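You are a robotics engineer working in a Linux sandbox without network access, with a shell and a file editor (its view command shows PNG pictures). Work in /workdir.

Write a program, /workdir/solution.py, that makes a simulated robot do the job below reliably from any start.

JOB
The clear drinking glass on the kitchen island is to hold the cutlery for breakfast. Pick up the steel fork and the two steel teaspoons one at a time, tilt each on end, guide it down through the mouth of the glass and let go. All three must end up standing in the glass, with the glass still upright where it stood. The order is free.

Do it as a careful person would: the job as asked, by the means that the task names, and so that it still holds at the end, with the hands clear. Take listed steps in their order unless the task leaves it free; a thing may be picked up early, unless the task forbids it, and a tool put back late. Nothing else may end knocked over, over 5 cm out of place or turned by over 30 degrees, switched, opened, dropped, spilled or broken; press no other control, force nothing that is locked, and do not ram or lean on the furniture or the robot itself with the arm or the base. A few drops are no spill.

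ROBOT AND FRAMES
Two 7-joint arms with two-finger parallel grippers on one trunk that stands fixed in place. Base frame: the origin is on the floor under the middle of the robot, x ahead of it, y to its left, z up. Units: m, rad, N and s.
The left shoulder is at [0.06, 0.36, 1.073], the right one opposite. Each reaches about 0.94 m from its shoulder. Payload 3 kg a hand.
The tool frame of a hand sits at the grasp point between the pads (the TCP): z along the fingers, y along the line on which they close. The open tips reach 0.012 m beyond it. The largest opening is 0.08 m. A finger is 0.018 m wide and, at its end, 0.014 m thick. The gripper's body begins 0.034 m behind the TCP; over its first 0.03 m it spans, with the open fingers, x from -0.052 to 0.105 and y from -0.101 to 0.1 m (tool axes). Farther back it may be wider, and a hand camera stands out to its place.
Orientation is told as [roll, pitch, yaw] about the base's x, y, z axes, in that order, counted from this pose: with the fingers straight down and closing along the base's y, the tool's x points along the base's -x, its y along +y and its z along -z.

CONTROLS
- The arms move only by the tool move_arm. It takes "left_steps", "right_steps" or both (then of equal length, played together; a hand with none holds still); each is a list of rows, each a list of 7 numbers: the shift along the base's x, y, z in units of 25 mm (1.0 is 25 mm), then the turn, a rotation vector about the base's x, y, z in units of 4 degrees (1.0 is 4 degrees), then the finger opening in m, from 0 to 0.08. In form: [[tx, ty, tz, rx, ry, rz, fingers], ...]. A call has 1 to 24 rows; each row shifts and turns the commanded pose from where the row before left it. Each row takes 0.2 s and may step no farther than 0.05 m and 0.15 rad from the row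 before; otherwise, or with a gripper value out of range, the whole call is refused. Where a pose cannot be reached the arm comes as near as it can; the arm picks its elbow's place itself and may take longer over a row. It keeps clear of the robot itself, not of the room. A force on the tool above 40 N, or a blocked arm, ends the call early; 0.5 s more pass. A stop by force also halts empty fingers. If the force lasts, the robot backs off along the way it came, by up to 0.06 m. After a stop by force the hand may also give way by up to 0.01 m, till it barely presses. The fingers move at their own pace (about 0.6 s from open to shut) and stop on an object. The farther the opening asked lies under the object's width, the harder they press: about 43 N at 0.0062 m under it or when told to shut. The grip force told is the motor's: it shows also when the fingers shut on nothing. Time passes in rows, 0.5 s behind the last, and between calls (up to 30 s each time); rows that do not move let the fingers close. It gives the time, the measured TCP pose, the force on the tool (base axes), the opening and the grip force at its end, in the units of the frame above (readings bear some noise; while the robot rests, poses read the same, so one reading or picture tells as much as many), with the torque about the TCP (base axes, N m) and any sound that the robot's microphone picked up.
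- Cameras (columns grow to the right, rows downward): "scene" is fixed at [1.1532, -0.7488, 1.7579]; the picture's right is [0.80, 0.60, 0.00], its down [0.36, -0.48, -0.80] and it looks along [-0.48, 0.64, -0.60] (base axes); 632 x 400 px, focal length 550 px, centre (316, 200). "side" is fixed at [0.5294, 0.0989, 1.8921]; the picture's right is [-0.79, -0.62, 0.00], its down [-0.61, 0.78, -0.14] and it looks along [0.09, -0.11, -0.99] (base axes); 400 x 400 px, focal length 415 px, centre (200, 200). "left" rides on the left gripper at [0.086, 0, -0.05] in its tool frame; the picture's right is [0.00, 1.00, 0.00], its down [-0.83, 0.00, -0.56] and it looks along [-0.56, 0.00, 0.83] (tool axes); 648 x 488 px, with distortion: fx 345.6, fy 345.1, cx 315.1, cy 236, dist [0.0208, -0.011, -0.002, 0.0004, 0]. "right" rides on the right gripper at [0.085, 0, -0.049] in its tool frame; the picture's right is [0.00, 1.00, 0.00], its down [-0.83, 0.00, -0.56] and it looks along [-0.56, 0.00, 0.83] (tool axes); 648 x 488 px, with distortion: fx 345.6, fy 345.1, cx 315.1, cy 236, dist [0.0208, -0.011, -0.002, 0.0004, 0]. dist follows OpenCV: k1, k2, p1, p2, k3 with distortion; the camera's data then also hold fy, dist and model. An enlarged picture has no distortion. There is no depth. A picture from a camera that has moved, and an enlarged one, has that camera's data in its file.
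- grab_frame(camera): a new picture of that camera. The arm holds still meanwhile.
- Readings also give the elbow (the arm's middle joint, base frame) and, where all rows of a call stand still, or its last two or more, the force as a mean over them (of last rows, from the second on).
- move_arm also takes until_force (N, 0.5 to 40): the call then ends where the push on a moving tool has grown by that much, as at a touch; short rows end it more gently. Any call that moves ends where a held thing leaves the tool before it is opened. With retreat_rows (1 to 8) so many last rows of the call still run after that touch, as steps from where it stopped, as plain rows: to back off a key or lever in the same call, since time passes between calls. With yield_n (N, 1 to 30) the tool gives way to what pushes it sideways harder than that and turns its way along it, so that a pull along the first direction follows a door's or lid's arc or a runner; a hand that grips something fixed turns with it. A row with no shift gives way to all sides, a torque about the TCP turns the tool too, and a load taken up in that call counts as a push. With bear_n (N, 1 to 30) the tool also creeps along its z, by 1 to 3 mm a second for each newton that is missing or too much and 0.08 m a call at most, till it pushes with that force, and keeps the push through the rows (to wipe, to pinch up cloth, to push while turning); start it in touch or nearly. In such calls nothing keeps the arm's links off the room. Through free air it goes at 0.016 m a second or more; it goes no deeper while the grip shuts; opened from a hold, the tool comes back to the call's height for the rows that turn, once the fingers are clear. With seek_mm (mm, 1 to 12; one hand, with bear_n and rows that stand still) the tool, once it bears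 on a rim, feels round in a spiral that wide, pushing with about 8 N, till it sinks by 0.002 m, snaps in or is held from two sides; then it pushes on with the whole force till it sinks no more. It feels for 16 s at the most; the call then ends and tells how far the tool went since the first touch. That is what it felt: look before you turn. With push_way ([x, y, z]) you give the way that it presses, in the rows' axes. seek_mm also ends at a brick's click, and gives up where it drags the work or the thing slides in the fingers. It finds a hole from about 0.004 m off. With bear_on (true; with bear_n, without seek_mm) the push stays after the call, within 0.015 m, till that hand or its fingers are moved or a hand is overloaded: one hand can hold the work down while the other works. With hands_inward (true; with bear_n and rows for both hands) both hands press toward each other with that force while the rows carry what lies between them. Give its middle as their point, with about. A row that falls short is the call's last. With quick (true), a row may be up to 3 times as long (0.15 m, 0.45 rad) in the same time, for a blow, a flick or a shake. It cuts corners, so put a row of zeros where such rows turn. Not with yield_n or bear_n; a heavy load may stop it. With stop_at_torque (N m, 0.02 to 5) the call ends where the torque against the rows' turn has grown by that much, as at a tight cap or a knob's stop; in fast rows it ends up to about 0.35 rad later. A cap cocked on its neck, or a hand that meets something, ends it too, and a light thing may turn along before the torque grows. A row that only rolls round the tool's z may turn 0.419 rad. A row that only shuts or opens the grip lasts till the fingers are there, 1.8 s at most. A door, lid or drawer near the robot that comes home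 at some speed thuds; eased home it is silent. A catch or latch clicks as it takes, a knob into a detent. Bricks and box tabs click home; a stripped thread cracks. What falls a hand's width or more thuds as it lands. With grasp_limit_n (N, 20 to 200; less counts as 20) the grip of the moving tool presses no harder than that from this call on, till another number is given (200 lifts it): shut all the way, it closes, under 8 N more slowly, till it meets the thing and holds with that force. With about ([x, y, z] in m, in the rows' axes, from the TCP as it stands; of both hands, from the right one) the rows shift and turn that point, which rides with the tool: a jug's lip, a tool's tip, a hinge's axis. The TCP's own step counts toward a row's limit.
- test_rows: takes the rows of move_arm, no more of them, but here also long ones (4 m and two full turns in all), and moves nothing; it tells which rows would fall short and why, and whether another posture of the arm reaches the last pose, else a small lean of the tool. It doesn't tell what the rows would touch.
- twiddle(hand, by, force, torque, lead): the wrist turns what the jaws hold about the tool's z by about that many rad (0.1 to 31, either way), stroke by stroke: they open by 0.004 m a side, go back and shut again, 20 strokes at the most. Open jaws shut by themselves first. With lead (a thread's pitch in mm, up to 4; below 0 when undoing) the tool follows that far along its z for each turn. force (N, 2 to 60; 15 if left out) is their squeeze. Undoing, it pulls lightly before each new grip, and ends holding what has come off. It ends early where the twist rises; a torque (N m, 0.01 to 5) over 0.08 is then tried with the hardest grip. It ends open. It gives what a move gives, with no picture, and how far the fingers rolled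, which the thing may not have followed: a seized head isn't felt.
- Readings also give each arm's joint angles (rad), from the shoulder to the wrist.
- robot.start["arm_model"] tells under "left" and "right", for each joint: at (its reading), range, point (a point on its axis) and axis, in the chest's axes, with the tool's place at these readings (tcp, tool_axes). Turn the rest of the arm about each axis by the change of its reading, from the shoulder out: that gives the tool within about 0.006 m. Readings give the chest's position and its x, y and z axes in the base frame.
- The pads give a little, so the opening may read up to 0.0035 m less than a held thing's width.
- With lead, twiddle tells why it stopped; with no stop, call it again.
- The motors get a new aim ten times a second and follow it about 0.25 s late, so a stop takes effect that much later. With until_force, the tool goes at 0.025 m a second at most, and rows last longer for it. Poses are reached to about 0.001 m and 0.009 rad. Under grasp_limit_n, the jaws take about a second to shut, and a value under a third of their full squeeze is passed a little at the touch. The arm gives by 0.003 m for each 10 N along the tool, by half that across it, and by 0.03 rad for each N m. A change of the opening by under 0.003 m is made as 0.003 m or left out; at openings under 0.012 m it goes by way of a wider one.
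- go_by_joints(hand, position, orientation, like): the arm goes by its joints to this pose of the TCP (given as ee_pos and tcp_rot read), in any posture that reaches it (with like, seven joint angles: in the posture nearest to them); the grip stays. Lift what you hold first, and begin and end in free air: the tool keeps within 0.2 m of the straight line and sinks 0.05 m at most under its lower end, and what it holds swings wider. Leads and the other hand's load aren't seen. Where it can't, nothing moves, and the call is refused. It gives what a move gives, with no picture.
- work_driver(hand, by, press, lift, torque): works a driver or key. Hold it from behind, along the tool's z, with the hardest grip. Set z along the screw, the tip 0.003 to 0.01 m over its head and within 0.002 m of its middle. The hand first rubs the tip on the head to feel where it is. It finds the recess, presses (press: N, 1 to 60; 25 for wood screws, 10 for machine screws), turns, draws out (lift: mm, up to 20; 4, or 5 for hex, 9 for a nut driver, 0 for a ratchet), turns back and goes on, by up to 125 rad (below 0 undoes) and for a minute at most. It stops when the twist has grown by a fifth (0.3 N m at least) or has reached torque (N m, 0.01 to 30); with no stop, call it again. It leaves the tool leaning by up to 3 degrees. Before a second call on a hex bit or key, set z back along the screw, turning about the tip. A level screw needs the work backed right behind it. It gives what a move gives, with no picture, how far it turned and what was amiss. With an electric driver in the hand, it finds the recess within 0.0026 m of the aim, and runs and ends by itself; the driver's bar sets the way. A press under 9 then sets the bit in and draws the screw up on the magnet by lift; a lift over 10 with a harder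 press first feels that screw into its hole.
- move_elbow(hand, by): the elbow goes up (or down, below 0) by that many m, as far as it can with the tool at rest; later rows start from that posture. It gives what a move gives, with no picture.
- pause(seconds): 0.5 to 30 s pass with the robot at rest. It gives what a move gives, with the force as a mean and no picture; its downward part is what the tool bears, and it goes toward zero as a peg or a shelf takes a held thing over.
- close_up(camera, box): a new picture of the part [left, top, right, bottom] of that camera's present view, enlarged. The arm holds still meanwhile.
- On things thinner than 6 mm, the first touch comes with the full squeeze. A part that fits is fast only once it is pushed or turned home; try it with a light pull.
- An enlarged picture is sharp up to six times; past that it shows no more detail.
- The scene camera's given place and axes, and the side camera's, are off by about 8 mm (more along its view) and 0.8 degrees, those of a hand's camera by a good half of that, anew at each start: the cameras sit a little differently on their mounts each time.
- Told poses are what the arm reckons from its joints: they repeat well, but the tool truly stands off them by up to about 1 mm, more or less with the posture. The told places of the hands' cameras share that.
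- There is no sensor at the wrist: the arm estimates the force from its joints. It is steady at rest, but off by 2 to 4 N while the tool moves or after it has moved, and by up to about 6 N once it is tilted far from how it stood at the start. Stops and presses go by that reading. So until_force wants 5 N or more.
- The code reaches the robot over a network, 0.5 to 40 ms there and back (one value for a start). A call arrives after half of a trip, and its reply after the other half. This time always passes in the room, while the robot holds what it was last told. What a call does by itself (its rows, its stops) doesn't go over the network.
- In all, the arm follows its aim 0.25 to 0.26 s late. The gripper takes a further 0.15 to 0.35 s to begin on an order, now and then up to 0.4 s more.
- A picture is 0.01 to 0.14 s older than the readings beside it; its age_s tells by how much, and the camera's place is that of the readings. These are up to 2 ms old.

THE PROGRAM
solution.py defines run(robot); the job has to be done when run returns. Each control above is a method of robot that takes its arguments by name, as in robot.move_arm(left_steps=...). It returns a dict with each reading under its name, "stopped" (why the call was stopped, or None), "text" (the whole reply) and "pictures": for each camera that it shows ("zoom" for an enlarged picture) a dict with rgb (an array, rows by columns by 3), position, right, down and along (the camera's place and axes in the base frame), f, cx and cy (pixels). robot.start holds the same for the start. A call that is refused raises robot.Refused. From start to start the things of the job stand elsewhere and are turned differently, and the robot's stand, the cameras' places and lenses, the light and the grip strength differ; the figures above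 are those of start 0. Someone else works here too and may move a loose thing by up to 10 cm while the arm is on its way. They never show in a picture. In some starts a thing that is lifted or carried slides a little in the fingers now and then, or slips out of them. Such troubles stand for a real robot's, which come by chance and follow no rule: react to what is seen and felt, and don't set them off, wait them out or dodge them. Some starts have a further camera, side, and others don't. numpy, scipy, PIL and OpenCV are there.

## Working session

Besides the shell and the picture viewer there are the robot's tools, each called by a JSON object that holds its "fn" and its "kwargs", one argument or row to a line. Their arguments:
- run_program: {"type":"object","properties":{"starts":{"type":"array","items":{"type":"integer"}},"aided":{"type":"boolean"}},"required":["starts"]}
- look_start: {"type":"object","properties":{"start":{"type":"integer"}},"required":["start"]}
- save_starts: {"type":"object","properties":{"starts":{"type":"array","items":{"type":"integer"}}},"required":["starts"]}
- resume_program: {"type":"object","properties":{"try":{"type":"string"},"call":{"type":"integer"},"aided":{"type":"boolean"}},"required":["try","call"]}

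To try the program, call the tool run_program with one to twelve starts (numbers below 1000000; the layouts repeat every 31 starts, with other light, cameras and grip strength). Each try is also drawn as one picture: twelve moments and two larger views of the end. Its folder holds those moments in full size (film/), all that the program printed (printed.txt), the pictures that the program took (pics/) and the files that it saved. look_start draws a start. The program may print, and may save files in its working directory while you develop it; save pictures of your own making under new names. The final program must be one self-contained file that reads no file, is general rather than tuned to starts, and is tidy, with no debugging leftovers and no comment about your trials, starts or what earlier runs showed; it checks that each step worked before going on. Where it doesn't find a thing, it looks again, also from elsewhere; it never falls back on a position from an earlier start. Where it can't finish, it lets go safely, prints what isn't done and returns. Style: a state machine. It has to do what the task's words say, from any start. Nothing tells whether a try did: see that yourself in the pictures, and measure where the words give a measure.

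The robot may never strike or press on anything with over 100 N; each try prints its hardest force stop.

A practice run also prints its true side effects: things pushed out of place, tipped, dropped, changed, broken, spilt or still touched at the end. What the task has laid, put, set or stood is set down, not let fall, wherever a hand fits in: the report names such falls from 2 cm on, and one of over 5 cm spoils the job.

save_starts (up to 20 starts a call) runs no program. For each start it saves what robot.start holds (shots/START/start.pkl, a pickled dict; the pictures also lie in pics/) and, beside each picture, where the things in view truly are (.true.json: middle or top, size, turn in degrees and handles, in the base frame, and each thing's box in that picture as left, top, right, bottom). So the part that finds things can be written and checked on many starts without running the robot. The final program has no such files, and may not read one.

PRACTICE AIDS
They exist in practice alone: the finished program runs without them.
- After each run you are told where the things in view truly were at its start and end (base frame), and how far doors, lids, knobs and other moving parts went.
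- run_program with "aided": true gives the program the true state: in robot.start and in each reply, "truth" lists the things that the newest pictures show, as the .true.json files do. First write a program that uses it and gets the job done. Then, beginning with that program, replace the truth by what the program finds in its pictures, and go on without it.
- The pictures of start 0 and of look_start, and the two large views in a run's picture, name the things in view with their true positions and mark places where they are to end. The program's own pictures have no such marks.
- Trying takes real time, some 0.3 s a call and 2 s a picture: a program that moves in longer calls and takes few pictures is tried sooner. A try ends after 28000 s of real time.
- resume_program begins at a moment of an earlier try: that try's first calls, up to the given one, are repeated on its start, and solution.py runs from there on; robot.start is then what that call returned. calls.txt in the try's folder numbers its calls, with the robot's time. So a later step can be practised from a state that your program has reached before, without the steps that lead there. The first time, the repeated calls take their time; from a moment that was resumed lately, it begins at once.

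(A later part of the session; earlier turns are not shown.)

View /workdir/v/a.png

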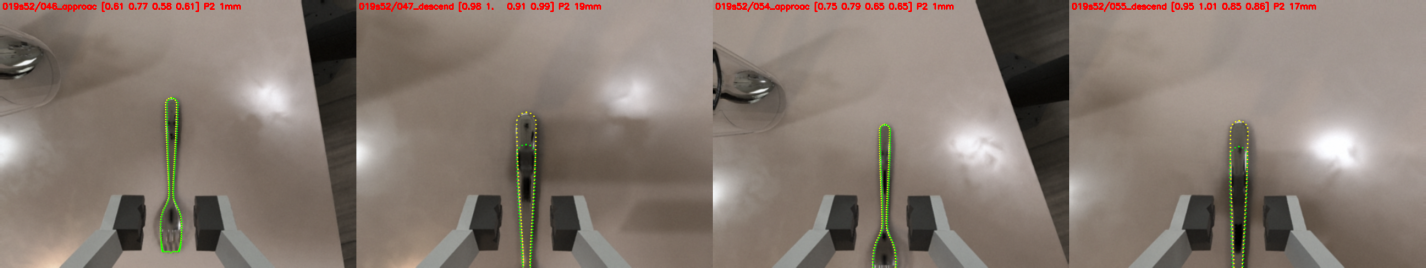

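```bash
cd /workdir && ls && wc -l src/*.py && cat build.sh && cat src/a_geometry.py
```

```text
build.sh
dev
mont.py
pics
runs
shots
solution.py
src
src_v1
start0
summ.py
v
  359 src/a_geometry.py
  364 src/b_plan.py
  406 src/c_vision.py
  115 src/d_rig.py
  329 src/e_job.py
 1573 total
#!/bin/sh
cd /workdir
if [ "$1" = final ]; then cat src/a_geometry.py src/b_plan.py src/c_vision.py src/d_rig.py src/e_job.py > solution.py
else cat src/a_geometry.py src/b_plan.py src/c_vision.py src/d_rig.py src/e_job.py dev/spy.py $2 > solution.py; fi
python -m py_compile solution.py && python -m pyflakes solution.py 2>/dev/null; rm -rf __pycache__
"""Stand a fork and two teaspoons in a drinking glass.

A piece is taken by its handle with the fingers leaning towards its head, so that the hand
camera sees all of it. It is tilted on end, lowered head first along the near wall of the glass
and let go leaning slightly away from the hand; so the pieces come to rest against the far rim
and the near side stays free for the next. A piece that cannot be taken that way is first laid
over to a place where it can.

A tool pose is [x, y, z, heading, lean, roll]. At zero lean and roll the fingers point down and
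the camera's side of the hand faces the heading; the lean swings the fingers towards the heading.
"""
from collections import Counter
from dataclasses import dataclass, replace
from functools import cache
from itertools import product

import cv2
import numpy as np
from scipy import ndimage
from scipy.spatial import KDTree
from scipy.spatial.transform import Rotation

MM = 0.001
DEG = np.pi / 180

WORKTOP_HEIGHT = 0.91       # of a kitchen island; the fingertips feel for it before each grip

GLASS_HEIGHT = 92 * MM
GLASS_RADIUS = 39 * MM
RIM_RADIUS = 38.6 * MM      # of the dark line that the rim shows as
GLASS_FLOOR = 12 * MM
GLASS_INSIDE = (32 * MM, 36 * MM)   # inner radius at the floor and at the rim

# Along each piece from the handle's end to the tip: place, half width, height when lying (mm).
PROFILES = {
    "teaspoon": np.array([
        (-69, 0, 2), (-68.5, 1.7, 2), (-67, 3.2, 2), (-64, 4.2, 2), (-45, 4.1, 2.3), (-30, 3.6, 5.3),
        (-10, 2.8, 9.3), (10, 2.1, 12.6), (18, 1.9, 13), (24, 2.2, 12), (26, 4.5, 11.3), (28, 7.6, 11),
        (31, 10.3, 10.5), (37, 12.9, 10.5), (45, 13.8, 10.5), (53, 12.6, 10.5), (60, 9.9, 10.7),
        (65, 6.8, 11), (69, 3.4, 11), (69.5, 0, 11)]) * MM,
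    "fork": np.array([
        (-97, 0, 2), (-96.5, 2.2, 2), (-95, 4.2, 2), (-92, 5.6, 2), (-72, 5.4, 2.5), (-55, 4.9, 4.8),
        (-30, 3.9, 8.3), (-5, 2.8, 11.3), (12, 2.3, 12.5), (19, 2.8, 12), (25, 5, 11),
        (32, 9, 9), (39, 11.4, 7), (48, 12.2, 4), (60, 11.8, 1.3), (68, 11.4, 1.8),
        (78, 11, 6), (88, 10.6, 13), (96.9, 10.2, 20), (97, 0, 20)]) * MM,
}
WANTED = {"teaspoon": 2, "fork": 1}
THICKNESS = 1.7 * MM
BALANCE_POINT = np.array([5, 0, 7]) * MM
# How a piece can lie, in quarter turns about its length: face up, face down, or on an edge.
POSTURES = {"teaspoon": (0, 2), "fork": (0, 2, 1, 3)}

PAD_HALF_WIDTH = 9 * MM
PAD_REACH = 12 * MM
FINGER_THICKNESS = 15 * MM

# The hand camera in the tool frame: its place, and as columns its right, down and along.
CAMERA_PLACE = np.array([86, 0, -50]) * MM
CAMERA_AXES = np.array([(0, 1, 0), (-0.827, 0, -0.562), (-0.562, 0, 0.827)]).T

# The map of the worktop: its first cell's x and y, a cell's size, and the number of cells.
GRID_CORNER = np.array([0.42, -0.62])
GRID_STEP = 2 * MM
GRID_SHAPE = (380, 620)

# The hand without its fingers as boxes in the tool frame: lowest and highest corner (mm).
HAND_BOXES = np.array([
    [(-22, -104, -115), (22, 104, -34)],
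    [(-32, -60, -115), (32, 60, -45)],
    [(-53, -20, -85), (-30, 20, -45)],
    [(74, -18, -87), (112, 18, -49)],
    [(30, -8, -102), (80, 8, -70)],
    [(-47, -47, -300), (47, 47, -110)],
    [(-80, -95, -158), (0, 95, -112)],
]) * MM

# The forearm as balls: the part of the way from wrist to elbow, and the offset along the wrist's axis.
FOREARM_BALLS = ((0, 0.04), (0, 0), (0, -0.07), (0.17, -0.065), (0.34, -0.05), (0.5, 0), (0.75, 0), (1, 0))
FOREARM_RADIUS = 65 * MM
ELBOW_PLAY = 20 * MM        # by which the forearm may pass otherwise, as the arm picks its elbow's place itself


def wrap(angle):
    return (angle + np.pi) % (2 * np.pi) - np.pi


def direction(angle):
    return np.stack([np.cos(angle), np.sin(angle), np.zeros_like(angle)], -1)


def turn(axis, angle):
    """Rotation matrices about one unit axis by any array of angles."""
    cross = np.cross(np.eye(3), axis)
    angle = np.asarray(angle, float)[..., None, None]
    return np.eye(3) + np.sin(angle) * cross + (1 - np.cos(angle)) * (cross @ cross)


X_AXIS, Y_AXIS, UP = np.eye(3)


def apply(matrices, vectors):
    return (matrices @ np.asarray(vectors)[..., None])[..., 0]


def tool_axes(poses):
    poses = np.asarray(poses)
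    return (turn(UP, poses[..., 3]) @ turn(X_AXIS, poses[..., 5]) @ turn(Y_AXIS, -poses[..., 4])
            @ np.diag([1.0, -1.0, -1.0]))


def raised(poses, height):
    return poses + np.array([0, 0, height, 0, 0, 0])


def between(start, end, shift, angle):
    """Poses from start (left out) to end, no farther apart than shift and angle."""
    change = end - start
    count = max(1, int(np.ceil(max(np.linalg.norm(change[:3]) / shift,
                                   np.abs(change[3:]).sum() / angle))))
    return start + change * (np.arange(1, count + 1) / count)[:, None]


def densified(stops, shift=20 * MM, angle=0.1):
    return np.concatenate([between(a, b, shift, angle) for a, b in zip(stops, stops[1:])])


def half_width(kind, along):
    return np.interp(along, *PROFILES[kind].T[:2])


def spine_point(kind, along):
    """The middle between a piece's edges at places along it, in its own frame."""
    return np.stack([along, 0 * along, np.interp(along, *PROFILES[kind].T[::2])], -1)


def tip_point(kind):
    return spine_point(kind, PROFILES[kind][-1, 0])


@cache
def body_lines(kind, spacing):
    """Points along the right edge, the left edge and the underside of a piece, in its own frame."""
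    places, widths, _ = PROFILES[kind].T
    way = np.r_[0, np.cumsum(np.hypot(np.diff(places), np.diff(widths)))]
    along = np.interp(np.linspace(0, way[-1], int(way[-1] / spacing) + 1), way, places)
    spine, width = spine_point(kind, along), half_width(kind, along)[:, None]
    hollow = 0.7 * width * (along[:, None] > 24 * MM) * (kind == "teaspoon")
    return np.array([spine - width * Y_AXIS, spine + width * Y_AXIS, spine - np.maximum(hollow, THICKNESS) * UP])


@cache
def resting(kind, posture):
    """The axes of a piece that lies along x, rolled by so many quarter turns, and its balance point's height."""
    axes = turn(Y_AXIS, np.arange(-15, 15, 0.25) * DEG) @ turn(X_AXIS, posture * np.pi / 2)
    heights = ((BALANCE_POINT - body_lines(kind, 2 * MM).reshape(-1, 3)) @ axes[:, 2].T).max(0)
    return axes[heights.argmin()], heights.min()


@dataclass
class Piece:
    """A piece of cutlery; its x axis points to its head. Frame: the base's, or a hand's if held."""
    kind: str
    origin: np.ndarray
    axes: np.ndarray

    @staticmethod
    def lying(kind, spot, yaw, posture):
        axes, height = resting(kind, posture)
        axes = turn(UP, yaw) @ axes
        return Piece(kind, np.r_[spot[:2], WORKTOP_HEIGHT + height] - axes @ BALANCE_POINT, axes)

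    @property
    def middle(self):
        return self.place(BALANCE_POINT)

    @property
    def tip(self):
        return self.place(tip_point(self.kind))

    @property
    def yaw(self):
        return np.arctan2(self.axes[1, 0], self.axes[0, 0])

    @property
    def posture(self):
        return round(np.arctan2(*self.axes[2, 1:]) / (np.pi / 2)) % 4

    def place(self, points):
        return self.origin + points @ self.axes.T

    def points(self, spacing=6 * MM):
        return self.place(body_lines(self.kind, spacing).reshape(-1, 3))

    def offset_from(self, other):
        """How far the piece's spine is, at most, from that of another."""
        spine = spine_point(self.kind, PROFILES[self.kind][:, 0])
        return np.linalg.norm(self.place(spine) - other.place(spine), axis=1).max()

    def outline(self, eye):
        """The piece's outline as seen from a place, in its own frame."""
        lines = body_lines(self.kind, 2.5 * MM)
        leftward = (lines * np.cross(X_AXIS, lines[2] - (eye - self.origin) @ self.axes)).sum(-1)
        stations = np.arange(lines.shape[1])
        return np.concatenate([lines[leftward.argmax(0), stations], lines[leftward.argmin(0), stations][-2::-1]])

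    def into(self, origin, axes):
        return Piece(self.kind, (self.origin - origin) @ axes, axes.T @ self.axes)


def standing_piece(kind, glass, azimuth, lift=0.0):
    """A piece at rest in the glass: the tip at the wall, the handle on the rim opposite."""
    tip = tip_point(kind)
    rise = GLASS_HEIGHT - GLASS_FLOOR - 3 * MM - lift
    span = sum(GLASS_INSIDE) - 6 * MM
    along = tip[0] - np.hypot(rise, span)
    chord = tip - spine_point(kind, along)
    pitch = np.arctan2(rise, span) + np.arctan2(chord[2], chord[0])
    axes = turn(UP, azimuth + np.pi) @ turn(Y_AXIS, pitch)
    foot = (glass - (GLASS_INSIDE[0] - 2 * MM) * direction(azimuth)
            + (GLASS_FLOOR + 3 * MM + lift) * UP)
    return Piece(kind, foot - axes @ tip, axes)


def glass_points(glass):
    ring = GLASS_RADIUS * direction(np.arange(0, 360, 15) * DEG)
    return np.concatenate([glass + ring + height * UP
                           for height in np.linspace(15 * MM, GLASS_HEIGHT, 5)])


def finger_boxes(opening):
    half = opening / 2
    boxes = []
    for near, far, thickness in ((-6 * MM, PAD_REACH, FINGER_THICKNESS), (-34 * MM, -6 * MM, 26 * MM)):
        boxes.append([(-PAD_HALF_WIDTH, half, near), (PAD_HALF_WIDTH, half + thickness, far)])
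        boxes.append([(-PAD_HALF_WIDTH, -half - thickness, near), (PAD_HALF_WIDTH, -half, far)])
    return np.array(boxes)


def tool_boxes(opening, held=None):
    """Boxes in the tool frame around the hand, its fingers and the piece it holds."""
    boxes = [HAND_BOXES, finger_boxes(opening)]
    if held is not None:
        points = held.points().reshape(3, -1, 3).transpose(1, 0, 2)
        boxes.append([(part.min((0, 1)), part.max((0, 1))) for part in np.array_split(points, 6)])
    return np.concatenate(boxes)


def box_clearance(poses, boxes, points):
    """For each pose, the least distance between boxes on the tool and points in the room."""
    clearance = np.full(len(poses), 1.0)
    if len(points):
        local = ((points - poses[:, None, :3]) @ tool_axes(poses)).astype(np.float32)
        for low, high in boxes.astype(np.float32):
            outside = np.maximum(np.maximum(low - local, local - high), 0)
            clearance = np.minimum(clearance, np.sqrt((outside ** 2).sum(-1).min(-1)))
    return clearance


def lowest_point(poses, boxes):
    """For each pose, the height of the lowest corner of boxes on the tool."""
    upward = tool_axes(poses)[:, None, 2, :]
    return poses[:, 2] + np.minimum(upward * boxes[:, 0], upward * boxes[:, 1]).sum(-1).min(-1)


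class Kinematics:
    """One arm's joint model, worked for many poses at once."""

    def __init__(self, model, chest, chest_axes):
        self.rest = np.array(model["at"])
        self.low, self.high = np.array(model["range"]).T
        self.pivots = chest + np.array(model["point"]) @ chest_axes
        self.axes = np.array(model["axis"]) @ chest_axes
        self.axes /= np.linalg.norm(self.axes, axis=1, keepdims=True)
        self.tcp = chest + np.array(model["tcp"]) @ chest_axes
        self.tool = (np.array(model["tool_axes"]) @ chest_axes).T
        self.shoulder = self.pivots[0]
        self.full_reach = (np.linalg.norm(self.pivots[3] - self.shoulder)
                           + np.linalg.norm(self.pivots[5] - self.pivots[3]))

    def forward(self, joints):
        """TCP, tool axes, and a point on and the direction of each joint's axis."""
        rotation = np.broadcast_to(np.eye(3), (len(joints), 3, 3))
        offset = np.zeros((len(joints), 3))
        pivots, axes = [], []
        for pivot, axis, angle in zip(self.pivots, self.axes, (joints - self.rest).T):
            pivots.append(rotation @ pivot + offset)
            axes.append(rotation @ axis)
            rotation = rotation @ turn(axis, angle)
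            offset = pivots[-1] - rotation @ pivot
        return rotation @ self.tcp + offset, rotation @ self.tool, np.stack(pivots, 1), np.stack(axes, 1)

    def bearing(self, points):
        offset = points[..., :2] - self.shoulder[:2]
        return np.arctan2(offset[..., 1], offset[..., 0])

    def wrist_angle(self, poses):
        """The last joint's angle that the poses' headings ask for, roughly."""
        return np.sign(self.axes[6, 2]) * (poses[..., 3] - np.pi - self.bearing(poses))

    def unwound(self, poses):
        """The poses with whole turns added to their headings so as to suit the last joint."""
        poses = np.array(poses)
        excess = self.wrist_angle(poses) - (self.low[6] + self.high[6]) / 2
        poses[..., 3] -= np.sign(self.axes[6, 2]) * (excess - wrap(excess))
        return poses

    def stretch(self, poses):
        """The least distance from shoulder to wrist at which each pose can be had."""
        forward = tool_axes(poses)[:, :, 2]
        wrist = (self.pivots[5] - self.tcp) @ self.tool
        offset = poses[:, :3] + wrist[2] * forward - self.shoulder
        along = (offset * forward).sum(-1)
        across = np.linalg.norm(offset - along[:, None] * forward, axis=-1)
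        return np.hypot(along, across - np.hypot(*wrist[:2]))

    def solve(self, poses):
        """Joint angles for the poses, from an elbow-up posture, and the distance left over."""
        joints = np.tile([0, 0.3, 0, 1.7, 0, 1.4, 0], (len(poses), 1)).astype(float)
        joints[:, 0] = np.sign(self.axes[0, 2]) * self.bearing(poses)
        joints[:, 6] = self.wrist_angle(poses)
        goal = tool_axes(poses)
        for _ in range(30):
            joints = np.clip(joints, self.low + 0.1, self.high - 0.1)
            tcp, tool, pivots, axes = self.forward(joints)
            twist = 0.5 * np.cross(tool, goal, axis=1).sum(-1)
            error = np.concatenate([poses[:, :3] - tcp, 0.3 * twist], -1)
            jacobian = np.concatenate([np.cross(axes, tcp[:, None] - pivots), 0.3 * axes], -1)
            room = np.minimum(joints - self.low, self.high - joints)
            weighted = jacobian * np.clip((room - 0.08) / 0.3, 0.02, 1)[..., None]
            normal = jacobian.transpose(0, 2, 1) @ weighted + 2e-4 * np.eye(6)
            step = apply(weighted, np.linalg.solve(normal, error[..., None])[..., 0])
            joints = joints + step * np.minimum(1, 0.3 / (np.abs(step).max(-1, keepdims=True) + 1e-9))
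        return joints, np.linalg.norm(error, axis=-1)

    def strain(self, poses, obstacles):
        """A cost for each pose: 0 if easy, about 1 at the arm's limits, infinite if not to be had."""
        cost = np.full(len(poses), np.inf)
        near = self.stretch(poses) < self.full_reach
        if near.any():
            joints, miss = self.solve(poses[near])
            _, _, pivots, axes = self.forward(joints)
            slack = self.full_reach - np.linalg.norm(pivots[:, 5] - self.shoulder, axis=-1)
            room = np.minimum(joints - self.low, self.high - joints).min(-1)
            clear = link_clearance(pivots, axes, obstacles)
            able = (miss < 1 * MM) & (slack > 5 * MM) & (clear > 10 * MM)
            cost[near] = np.where(able, np.exp(-(slack - 5 * MM) / (15 * MM)) + np.exp(-(room - 0.1) / 0.15)
                                  + np.exp(-(clear - 10 * MM) / (15 * MM)) + (joints[:, 2] / 0.8) ** 4, np.inf)
        return cost


def link_clearance(pivots, axes, obstacles):
    """The least distance of the wrist and forearm from the worktop and from points in the room."""
    elbow, wrist, across = pivots[:, 3], pivots[:, 5], axes[:, 5]
    centres = np.stack([wrist + part * (elbow - wrist) + aside * across for part, aside in FOREARM_BALLS], 1)
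    distance = centres[..., 2].min(-1) - WORKTOP_HEIGHT
    if len(obstacles):
        gaps = np.linalg.norm(centres[:, :, None] - obstacles[::3], axis=-1)
        distance = np.minimum(distance, gaps.min((1, 2)) - ELBOW_PLAY)
    return distance - FOREARM_RADIUS
```

```bash
cd /workdir && cat src/c_vision.py
```

```text
# ------------------------------------------------------------------------------------ vision

# In the tool frame with the jaws shut (mm): the outline of a finger's dark pad as the camera
# sees it, and corners around the whole finger.
PAD_OUTLINE = np.array([(8.2, 2, 11.8), (8.2, 9.5, 11.8), (9.5, 8.8, -3.1), (-7.5, 7.6, -4.2), (-7.5, 3, -4.2)]) * MM
FARTHEST = 1.05     # from the base: nothing beyond is looked for
FINGER_CORNERS = np.array([(x, y, z) for x in (-12, 12) for y, z in ((-4, 13), (17, 13), (-4, -40), (40, -40))]) * MM


class View:
    """A hand camera's picture without its distortion, its edges, and where it was taken."""

    def __init__(self, picture, frame, gap, offset=(0, 0, 0, 0)):
        self.frame, self.gap = frame, gap
        self.axes = np.column_stack([picture[name] for name in ("right", "down", "along")])
        self.position = picture["position"] + self.axes @ offset[:3]
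        self.axes = self.axes @ turn(UP, offset[3])
        self.focal = np.array([picture["f"], picture.get("fy", picture["f"])])
        self.centre = np.array([picture["cx"], picture["cy"]])
        lens = np.eye(3)
        lens[[0, 1], [0, 1]], lens[:2, 2] = self.focal, self.centre
        maps = cv2.initUndistortRectifyMap(lens, np.array(picture.get("dist", [0.0] * 5)), None, lens,
                                           picture["rgb"].shape[1::-1], cv2.CV_32FC1)
        rgb = cv2.remap(picture["rgb"].astype(np.float32), *maps, cv2.INTER_CUBIC, borderMode=cv2.BORDER_REPLICATE)
        self.tone = cv2.GaussianBlur(np.log(np.maximum(rgb, 0) + 20), (0, 0), 0.7)
        self.brightness = self.tone.mean(-1)

        # Edges are kept as the cosine and sine of twice their normal's angle, scaled by their strength.
        across, down = (cv2.Scharr(self.tone, -1, *order) / 32 for order in ((1, 0), (0, 1)))
        energy = (across ** 2 + down ** 2).mean(-1)
        floor = 10 * np.percentile(energy, 25) + 0.015 ** 2
        sharp = sum((part - cv2.GaussianBlur(part, (0, 0), 1.5)) ** 2 for part in (across, down)).mean(-1)
        self.busy = cv2.GaussianBlur(sharp / (sharp + floor), (0, 0), 0.8)
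        self.edges = np.dstack([(across ** 2 - down ** 2).mean(-1), (2 * across * down).mean(-1)])
        self.edges *= 1.5 / (energy + cv2.GaussianBlur(energy, (0, 0), 2) + floor)[..., None]
        self.blurred = {}

        self.unhidden = np.ones_like(energy)
        for side in (1, -1):
            corners = self.project(self.from_tool((FINGER_CORNERS + [0, gap / 2, 0]) * [1, side, 1]))
            cv2.fillConvexPoly(self.unhidden, cv2.convexHull(corners.astype(np.int32)), 0)

    def from_tool(self, points):
        return self.frame[0] + points @ self.frame[1].T

    def local(self, points):
        return (points - self.position) @ self.axes

    def pixels(self, local):
        return self.centre + self.focal * local[..., :2] / np.maximum(local[..., 2:], 5 * MM)

    def project(self, points):
        return self.pixels(self.local(points))

    def agreement(self, strokes, blur):
        """How well lines of pixels run along the edges: a value and a length for each point."""
        if blur not in self.blurred:
            self.blurred[blur] = cv2.GaussianBlur(self.edges, (0, 0), blur)
        edges = sample(self.blurred[blur], strokes)
        across, down = np.moveaxis(np.gradient(strokes, axis=-2), -1, 0)
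        square = across ** 2 + down ** 2 + 1e-9
        return (edges[..., 0] * (down ** 2 - across ** 2) - edges[..., 1] * 2 * across * down) / square, np.sqrt(square)


def sample(image, pixels):
    """The image's values at any array of pixel places; zero outside it."""
    flat = np.clip(pixels.reshape(-1, pixels.shape[-2], 2), -9, 9999).astype(np.float32)
    values = [cv2.remap(image, part, None, cv2.INTER_LINEAR) for part in np.split(flat, range(30000, len(flat), 30000))]
    return np.concatenate(values).reshape(pixels.shape[:-1] + image.shape[2:])


def search(score, span, count, coarsest):
    """The values within plus or minus span that score best, found from coarse to fine, and their score."""
    random = np.random.default_rng(0)
    guesses = random.uniform(-1, 1, (count, len(span)))
    guesses[0] = 0
    for stage in range(12):
        scores = score(guesses * span, max(0.7, round(coarsest * 0.75 ** stage, 1)))
        order = np.argsort(-scores)
        best = guesses[order[:max(6, count // 80 * (12 - stage) // 12)]]
        first, second, third = best[random.integers(len(best), size=(3, count // 8))]
        stray = 0.12 * 0.72 ** stage * random.normal(size=first.shape)
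        stray += 0.5 * (second - third) * random.integers(2, size=(len(first), 1))
        guesses = np.vstack([best, np.clip(first + stray, -1, 1)])
    return best[0] * span, scores[order[0]]


def find_camera_offset(view):
    """How the camera truly sits off its told place (along its axes, and rolled), from where its fingers show."""
    corners = PAD_OUTLINE + [0, view.gap / 2, 0]
    lines = np.linspace(corners[:-1], corners[1:], 12, axis=1)[:, 1:-1]
    points = view.local(view.from_tool(np.concatenate([lines, lines[:, ::-1] * [1, -1, 1]])))

    def score(offsets, blur):
        strokes = view.pixels((points - offsets[:, None, None, :3]) @ turn(UP, offsets[:, None, 3]))
        run = np.gradient(strokes, axis=-2)
        length = np.linalg.norm(run, axis=-1)
        outward = 1.5 * blur * run[..., ::-1] * [1, -1] / length[..., None]
        contrast = sample(view.brightness, strokes + outward) - sample(view.brightness, strokes - outward)
        return np.average(np.tanh(2 * contrast), (1, 2), length)

    offset, quality = search(score, np.array([13 * MM, 13 * MM, 20 * MM, 1.5 * DEG]), 10000, 6)
    return offset * (quality > 0.45)


def piece_strokes(view, outline, origins, axes):
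    """For each pose of a piece, its outline in the picture."""
    return view.pixels(view.local(origins)[:, None] + outline @ (view.axes.T @ axes).transpose(0, 2, 1))


def piece_score(view, outline, origins, axes, blur, on_worktop):
    """How well each pose's outline runs along edges and, for a lying piece, how bare it is around it."""
    strokes = piece_strokes(view, outline, origins, axes)
    values, lengths = view.agreement(strokes, blur)
    run = np.gradient(strokes, axis=1) / lengths[..., None]
    outward = (2.5 + blur) * run[..., ::-1] * [1, -1]
    values += (1 if on_worktop else 0.5) * (sample(view.busy, strokes) - sample(view.busy, strokes + outward))
    lengths = np.minimum(lengths, 7)    # so that parts close to the lens don't outweigh the rest
    weights = lengths * sample(view.unhidden, strokes)
    return (values * weights).sum(1) / np.maximum(weights.sum(1), 0.4 * lengths.sum(1))


def fit_lying(view, piece, posture, reach, count):
    """The piece in a posture, moved by up to reach to where it fits the view best, and how well it fits."""
    model = Piece.lying(piece.kind, piece.middle, piece.yaw, posture)
    outline = model.outline(view.position)
    pivot = np.r_[model.middle[:2], WORKTOP_HEIGHT]
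    level = turn(UP, piece.yaw)

    def poses(values):
        turns = turn(UP, values[:, 2]) @ turn(level[:, 0], values[:, 3])
        return pivot + values[:, :2] @ level.T[:2] + turns @ (model.origin - pivot), turns @ model.axes

    rocks = piece.kind == "teaspoon" or posture % 2
    span = np.array([reach, reach, 5 * DEG + reach / 0.15, (20 if rocks else 2) * DEG])
    coarsest = 0.15 * reach * view.focal[0] / np.linalg.norm(pivot - view.position)
    values, quality = search(lambda values, blur: piece_score(view, outline, *poses(values), blur, True),
                             span, count, np.clip(coarsest, 1.5, 6))
    origins, axes = poses(values[None])
    return Piece(piece.kind, origins[0], axes[0]), quality


def rim_score(view, feet, blur):
    """For each place of the glass, how well its rim runs along a thin dark line, and how much of it shows."""
    circle = direction(np.linspace(0, 2 * np.pi, 49))
    inner, rim, outer = (view.project(feet[:, None] + (RIM_RADIUS + off) * circle + GLASS_HEIGHT * UP)
                         for off in (-4.5 * MM, 0, 4.5 * MM))
    values, _ = view.agreement(rim, max(blur, 2.0))
    beside = np.minimum(sample(view.brightness, inner), sample(view.brightness, outer))
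    values = values + 0.5 * np.tanh(4 * (beside - sample(view.brightness, rim)))
    seen = sample(view.unhidden, rim)
    return (values * seen).sum(1) / np.maximum(seen.sum(1), 0.7 * len(circle)), seen.mean(1)


def fit_glass(view, foot, reach, count):
    """The glass's foot moved by up to reach to where its rim fits the view best, and how well it fits there."""
    def score(shifts, blur):
        return rim_score(view, foot + shifts, blur)[0] - 0.02 * (shifts[:, 2] / (4 * MM)) ** 2

    shift, quality = search(score, np.array([reach, reach, 6 * MM]), count, 4)
    return foot + shift, quality


def fit_held(view, held, twist):
    """The held piece, twisted about its handle, then moved to where it fits the view best, and how well."""
    spine = body_lines(held.kind, 2 * MM)[:2].mean(0)
    nearest = np.clip(np.linalg.norm(held.place(spine) - [0, 0, 6 * MM], axis=1).argmin(), 4, len(spine) - 5)
    pivot, ahead = held.place(spine[nearest]), held.axes @ (spine[nearest + 4] - spine[nearest - 4])
    ahead = ahead * [1, 0, 1] / np.linalg.norm(ahead[::2])
    frame = np.array([ahead, Y_AXIS, np.cross(ahead, Y_AXIS)])

    def poses(values):
        turns = turn(frame[2], values[:, 5]) @ turn(Y_AXIS, values[:, 4]) @ turn(ahead, twist + values[:, 3])
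        origins = apply(turns, held.origin - pivot + values[:, :1] * ahead) + pivot * [1, 0, 1]
        return origins + values[:, 1:3] @ frame[1:], turns @ held.axes

    outline = Piece(held.kind, *(part[0] for part in poses(np.zeros((1, 6))))).outline(CAMERA_PLACE)
    span = np.array([14 * MM, 2 * MM, 5 * MM, 22 * DEG, 18 * DEG, 3 * DEG])

    def score(values, blur):
        origins, axes = poses(values)
        fit = piece_score(view, outline, view.from_tool(origins), view.frame[1] @ axes, blur, False)
        return fit - 0.02 * np.abs(values / span).sum(1)

    values, quality = search(score, span, 6000, 3)
    origins, axes = poses(values[None])
    return Piece(held.kind, origins[0], axes[0]), quality


def fit_standing(view, kind, glass, taken):
    """The azimuth, apart from those taken, towards which a piece in the glass best fits, and how well."""
    model = standing_piece(kind, glass, 0.0)
    whole = model.outline(model.place(UP))
    handle = np.roll(whole, len(whole) // 2, axis=0)
    handle = handle[handle[:, 0] < 15 * MM]
    rim = GLASS_HEIGHT * UP + GLASS_INSIDE[1] * X_AXIS
    contact = (glass + rim - model.origin) @ model.axes

    def score(values, blur):
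        azimuth, swing, tilt, roll, slide = values.T
        axes = turn(UP, azimuth + swing) @ model.axes @ turn(Y_AXIS, tilt + 5 * DEG) @ turn(X_AXIS, roll)
        origins = turn(UP, azimuth) @ rim - apply(axes, contact + (slide[:, None] + 8 * MM) * X_AXIS)
        tips = origins + axes @ tip_point(kind)
        astray = np.maximum(0, np.linalg.norm(tips[:, :2], axis=1) - GLASS_INSIDE[0]) + np.maximum(0, tips[:, 2] - 35 * MM)
        near = np.abs(wrap(azimuth[:, None] - np.array(taken))) < 13 * DEG
        fits = [piece_score(view, outline, glass + origins, axes, blur, False) for outline in (whole, handle)]
        return np.mean(fits, 0) - astray / (30 * MM) - near.any(1)

    values, quality = search(score, np.array([np.pi, 30 * DEG, 12 * DEG, 50 * DEG, 12 * MM]), 6000, 3)
    return values[0], quality


def grid_points():
    cells = np.moveaxis(np.indices(GRID_SHAPE), 0, -1)
    return np.dstack([GRID_CORNER + GRID_STEP * cells, np.full(GRID_SHAPE, WORKTOP_HEIGHT)])


def bare_region(view):
    """The smooth region of the picture that covers most of the worktop's map."""
    tone = cv2.GaussianBlur(view.tone, (0, 0), 1.5)
    slope = np.sqrt(sum((cv2.Scharr(tone, -1, *order) / 32) ** 2 for order in ((1, 0), (0, 1))).mean(-1))
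    smooth = ndimage.binary_erosion((slope < 0.012) & (view.unhidden > 0), iterations=2)
    labels, _ = ndimage.label(smooth)
    rows, columns = np.moveaxis(view.project(grid_points())[::4, ::4, ::-1], -1, 0)
    votes = np.bincount(ndimage.map_coordinates(labels, [rows, columns], order=0).ravel(), minlength=2)
    return ndimage.binary_dilation(labels == 1 + votes[1:].argmax(), iterations=4).astype(np.float32)


def disc(radius):
    cells = 2 * int(radius / GRID_STEP) + 1
    return cv2.getStructuringElement(cv2.MORPH_ELLIPSE, (cells, cells))


def peaks(scores, spacing, count):
    """The cells of the highest local maxima of a map, best first."""
    cells = np.argwhere((scores == ndimage.maximum_filter(scores, spacing)) & (scores > 0))
    return [tuple(cell) for cell in cells[np.argsort(-scores[tuple(cells.T)])[:count]]]


def mean_over_views(views, images, points):
    """The mean of what the views show at points in the room, and how many of them see each point."""
    pixels = [view.project(points) for view in views]
    seen = [sample(view.unhidden, at) for view, at in zip(views, pixels)]
    total = sum(sample(image, at) * weight for image, at, weight in zip(images, pixels, seen))
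    return total / np.maximum(sum(seen), 1), sum(seen)


def piece_filters(kind, yaw, posture):
    """Filters for the worktop's map that average over a piece's shape and over two bands around it."""
    piece = Piece.lying(kind, (0, 0), yaw, posture)
    corners = piece.place(piece.outline(piece.middle + UP))[:, 1::-1] / GRID_STEP + 64
    shape = cv2.fillPoly(np.ones((129, 129), np.uint8), [np.round(16 * corners).astype(np.int32)], 0, shift=4)
    distance = cv2.distanceTransform(shape, cv2.DIST_L2, 5) * GRID_STEP
    masks = distance == 0, np.abs(distance - 8.5 * MM) < 4 * MM, np.abs(distance - 19 * MM) < 4 * MM
    return [(mask / mask.sum()).astype(np.float32) for mask in masks]


def piece_candidates(views, bare, top):
    """Rough places of what looks like cutlery with bare worktop around it, each with its likeness."""
    points = grid_points()
    busy, _ = mean_over_views(views, [view.busy for view in views], points + 7 * MM * UP)
    busy = (busy * cv2.erode(top, disc(6 * MM))).astype(np.float32)
    taken = (top > bare).astype(np.float32)
    for kind, posture in product(WANTED, (0, 1, 3)):
        if posture not in POSTURES[kind]:
            continue
        best, best_yaw = np.zeros(GRID_SHAPE, np.float32), np.zeros(GRID_SHAPE)
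        for yaw in np.arange(0, 360, 6) * DEG:
            inside, near, far = piece_filters(kind, yaw, posture)
            scores = cv2.filter2D(busy, -1, inside - near) - 0.4 * cv2.filter2D(taken, -1, far)
            best_yaw[scores > best] = yaw
            best = np.maximum(best, scores)
        for cell in peaks(best, 15, WANTED[kind] + 5):
            if best[cell] > 0.18:
                yield Piece.lying(kind, points[cell], best_yaw[cell], posture), best[cell]


def fit_in_views(views, guess, posture):
    """The piece in a posture as the first of the views shows it, and how well it fits them all."""
    fits = [fit_lying(view, guess, posture, 12 * MM, 1600) for view in views] or [(guess, 0.0)]
    return fits[0][0], np.mean([quality for _, quality in fits])


def survey_pieces(views, scene, bare, top):
    """The pieces that lie on the worktop: the candidates that fit the nearest views best."""
    rated = []
    for guess, likeness in piece_candidates(views, bare, top):
        if np.linalg.norm(guess.middle[:2]) > FARTHEST or scene.is_mirage(guess):
            continue
        clear = [view for view in views if sample(view.unhidden, view.project(guess.points())).mean() > 0.7]
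        clear.sort(key=lambda view: np.linalg.norm(view.position - guess.middle))
        piece, quality = fit_in_views(clear[:2], guess, guess.posture)
        if guess.posture == 0 and quality > 0.3:
            over, over_quality = fit_in_views(clear[:2], piece, 2)
            if over_quality > quality + 0.02:
                piece, quality = over, over_quality
        if quality > 0.45:
            rated.append((quality + likeness, piece))

    # A teaspoon fits part of a fork, so the fork is favoured. One more than is unaccounted for must be plain to see.
    pieces = []
    for rating, piece in sorted(rated, key=lambda entry: -entry[0] - 0.1 * (entry[1].kind == "fork")):
        lying = sum(other.kind == piece.kind for other in pieces)
        surplus = lying + sum(kind == piece.kind for kind, _ in scene.standing) >= WANTED[piece.kind]
        in_glass = scene.glass is not None and np.linalg.norm(piece.middle - scene.glass) < GLASS_INSIDE[0]
        if (lying < WANTED[piece.kind] and rating > (1.0 if surplus else 0.8) and not in_glass
                and all(shared_part(piece, other) < 0.5 for other in pieces)):
            pieces.append(piece)
    return pieces


def shared_part(first, second):
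    """How much of the shorter of two pieces lies on the other."""
    near = np.linalg.norm(first.points()[:, None, :2] - second.points()[:, :2], axis=-1) < 7 * MM
    return max(near.any(0).mean(), near.any(1).mean())


def survey_glass(views, top):
    """The foot of the glass, or None."""
    feet = grid_points()[::2, ::2]
    scores, seen = np.array([rim_score(view, feet.reshape(-1, 3), 2.0) for view in views]).transpose(1, 0, 2)
    scores = ndimage.maximum_filter((scores * seen).reshape(-1, *feet.shape[:2]), (1, 3, 3))
    scores = ndimage.uniform_filter(scores.sum(0) / np.maximum(seen.sum(0), 1.3).reshape(feet.shape[:2]))
    cell = np.unravel_index(np.argmax(scores * top[::2, ::2]), scores.shape)
    if scores[cell] < 0.36:
        return None
    foot, _ = max((fit_glass(view, feet[cell], 12 * MM, 800) for view in views), key=lambda fit: fit[1])
    return foot


def survey_clutter(views, regions, blocked):
    """Points over the blocked cells of the map at which no view sees through to the bare worktop."""
    columns = grid_points()[::8, ::8][blocked[::8, ::8]]
    points = columns + np.arange(15, 80, 20)[:, None, None] * MM * UP
    through, seen = mean_over_views(views, regions, points)
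    return points[np.logical_and.accumulate((through * seen < 0.5) & (seen > 0.5))]


def survey_worktop(views, scene):
    """Maps the worktop and what lies on it into the scene; gives the foot of the glass, or None."""
    regions = [bare_region(view) for view in views]
    share, seen = mean_over_views(views, regions, grid_points())
    bare = (share * seen > 0.5).astype(np.uint8)
    if not bare.any():
        return None
    top = cv2.fillConvexPoly(np.zeros_like(bare), cv2.convexHull(cv2.findNonZero(bare)), 1)
    glass = survey_glass(views, top)
    scene.lying = survey_pieces(views, scene, bare, top)

    known = np.zeros_like(bare)
    things = [(point, 20 * MM) for piece in scene.lying for point in piece.points()]
    for point, radius in things + [(glass, GLASS_RADIUS + 20 * MM)] * (glass is not None):
        row, column = ((point[:2] - GRID_CORNER) / GRID_STEP).astype(int)
        cv2.circle(known, (column, row), int(radius / GRID_STEP), 1, -1)
    free = cv2.morphologyEx(bare | known & top, cv2.MORPH_CLOSE, disc(12 * MM))
    scene.room = ndimage.distance_transform_edt(np.pad(free, 1))[1:-1, 1:-1] * GRID_STEP
    border = cv2.erode(top, disc(10 * MM)) & cv2.dilate(free, disc(24 * MM))
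    scene.clutter = survey_clutter(views, regions, (border > free) & (seen > 0.5))
    return glass


def find_piece(view, piece):
    """The lying piece where and how it truly lies, near where it was thought to be, or None."""
    seen, quality = fit_lying(view, piece, piece.posture, 20 * MM, 3000)
    rivals = [fit_lying(view, seen, posture, 14 * MM, 1600)
              for posture in POSTURES[piece.kind] if posture != piece.posture]
    rival, rival_quality = max(rivals, key=lambda fit: fit[1])
    if max(quality, rival_quality) < 0.5:
        return None
    return rival if rival_quality > quality + 0.12 else seen


def find_glass(view, foot):
    """The foot of the glass, sought first close to where it was thought to be; or None."""
    for reach, count in ((25 * MM, 2400), (120 * MM, 16000)):
        seen, quality = fit_glass(view, foot, reach, count)
        if quality > 0.55:
            return fit_glass(view, seen * [1, 1, 0] + foot * UP, 8 * MM, 800)[0]
    return None


def glass_has_gone(view, foot):
    """Whether the view would show a good part of the rim, and doesn't."""
    _, shown = rim_score(view, foot[None], 2.0)
    return shown[0] > 0.5 and fit_glass(view, foot, 6 * MM, 800)[1] < 0.25


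def find_held(view, held):
    """The piece as it truly sits in the fingers, or None. One gripped by its faces has twisted."""
    was_flat = abs(held.axes[1, 2]) > 0.7
    twists = (0, -90, 90) if view.gap < 4 * MM and not was_flat else (0,)
    seen, quality = max((fit_held(view, held, twist * DEG) for twist in twists), key=lambda fit: fit[1])
    return seen if quality > 0.35 else None


def find_standing(view, kind, glass, most, expected):
    """The azimuths of up to so many pieces of a kind that show apart from each other in the glass."""
    azimuths = []
    while len(azimuths) < most:
        azimuth, quality = fit_standing(view, kind, glass, azimuths)
        if quality < (0.46 if expected and not azimuths else 0.56):
            break
        azimuths.append(azimuth)
    return azimuths
```

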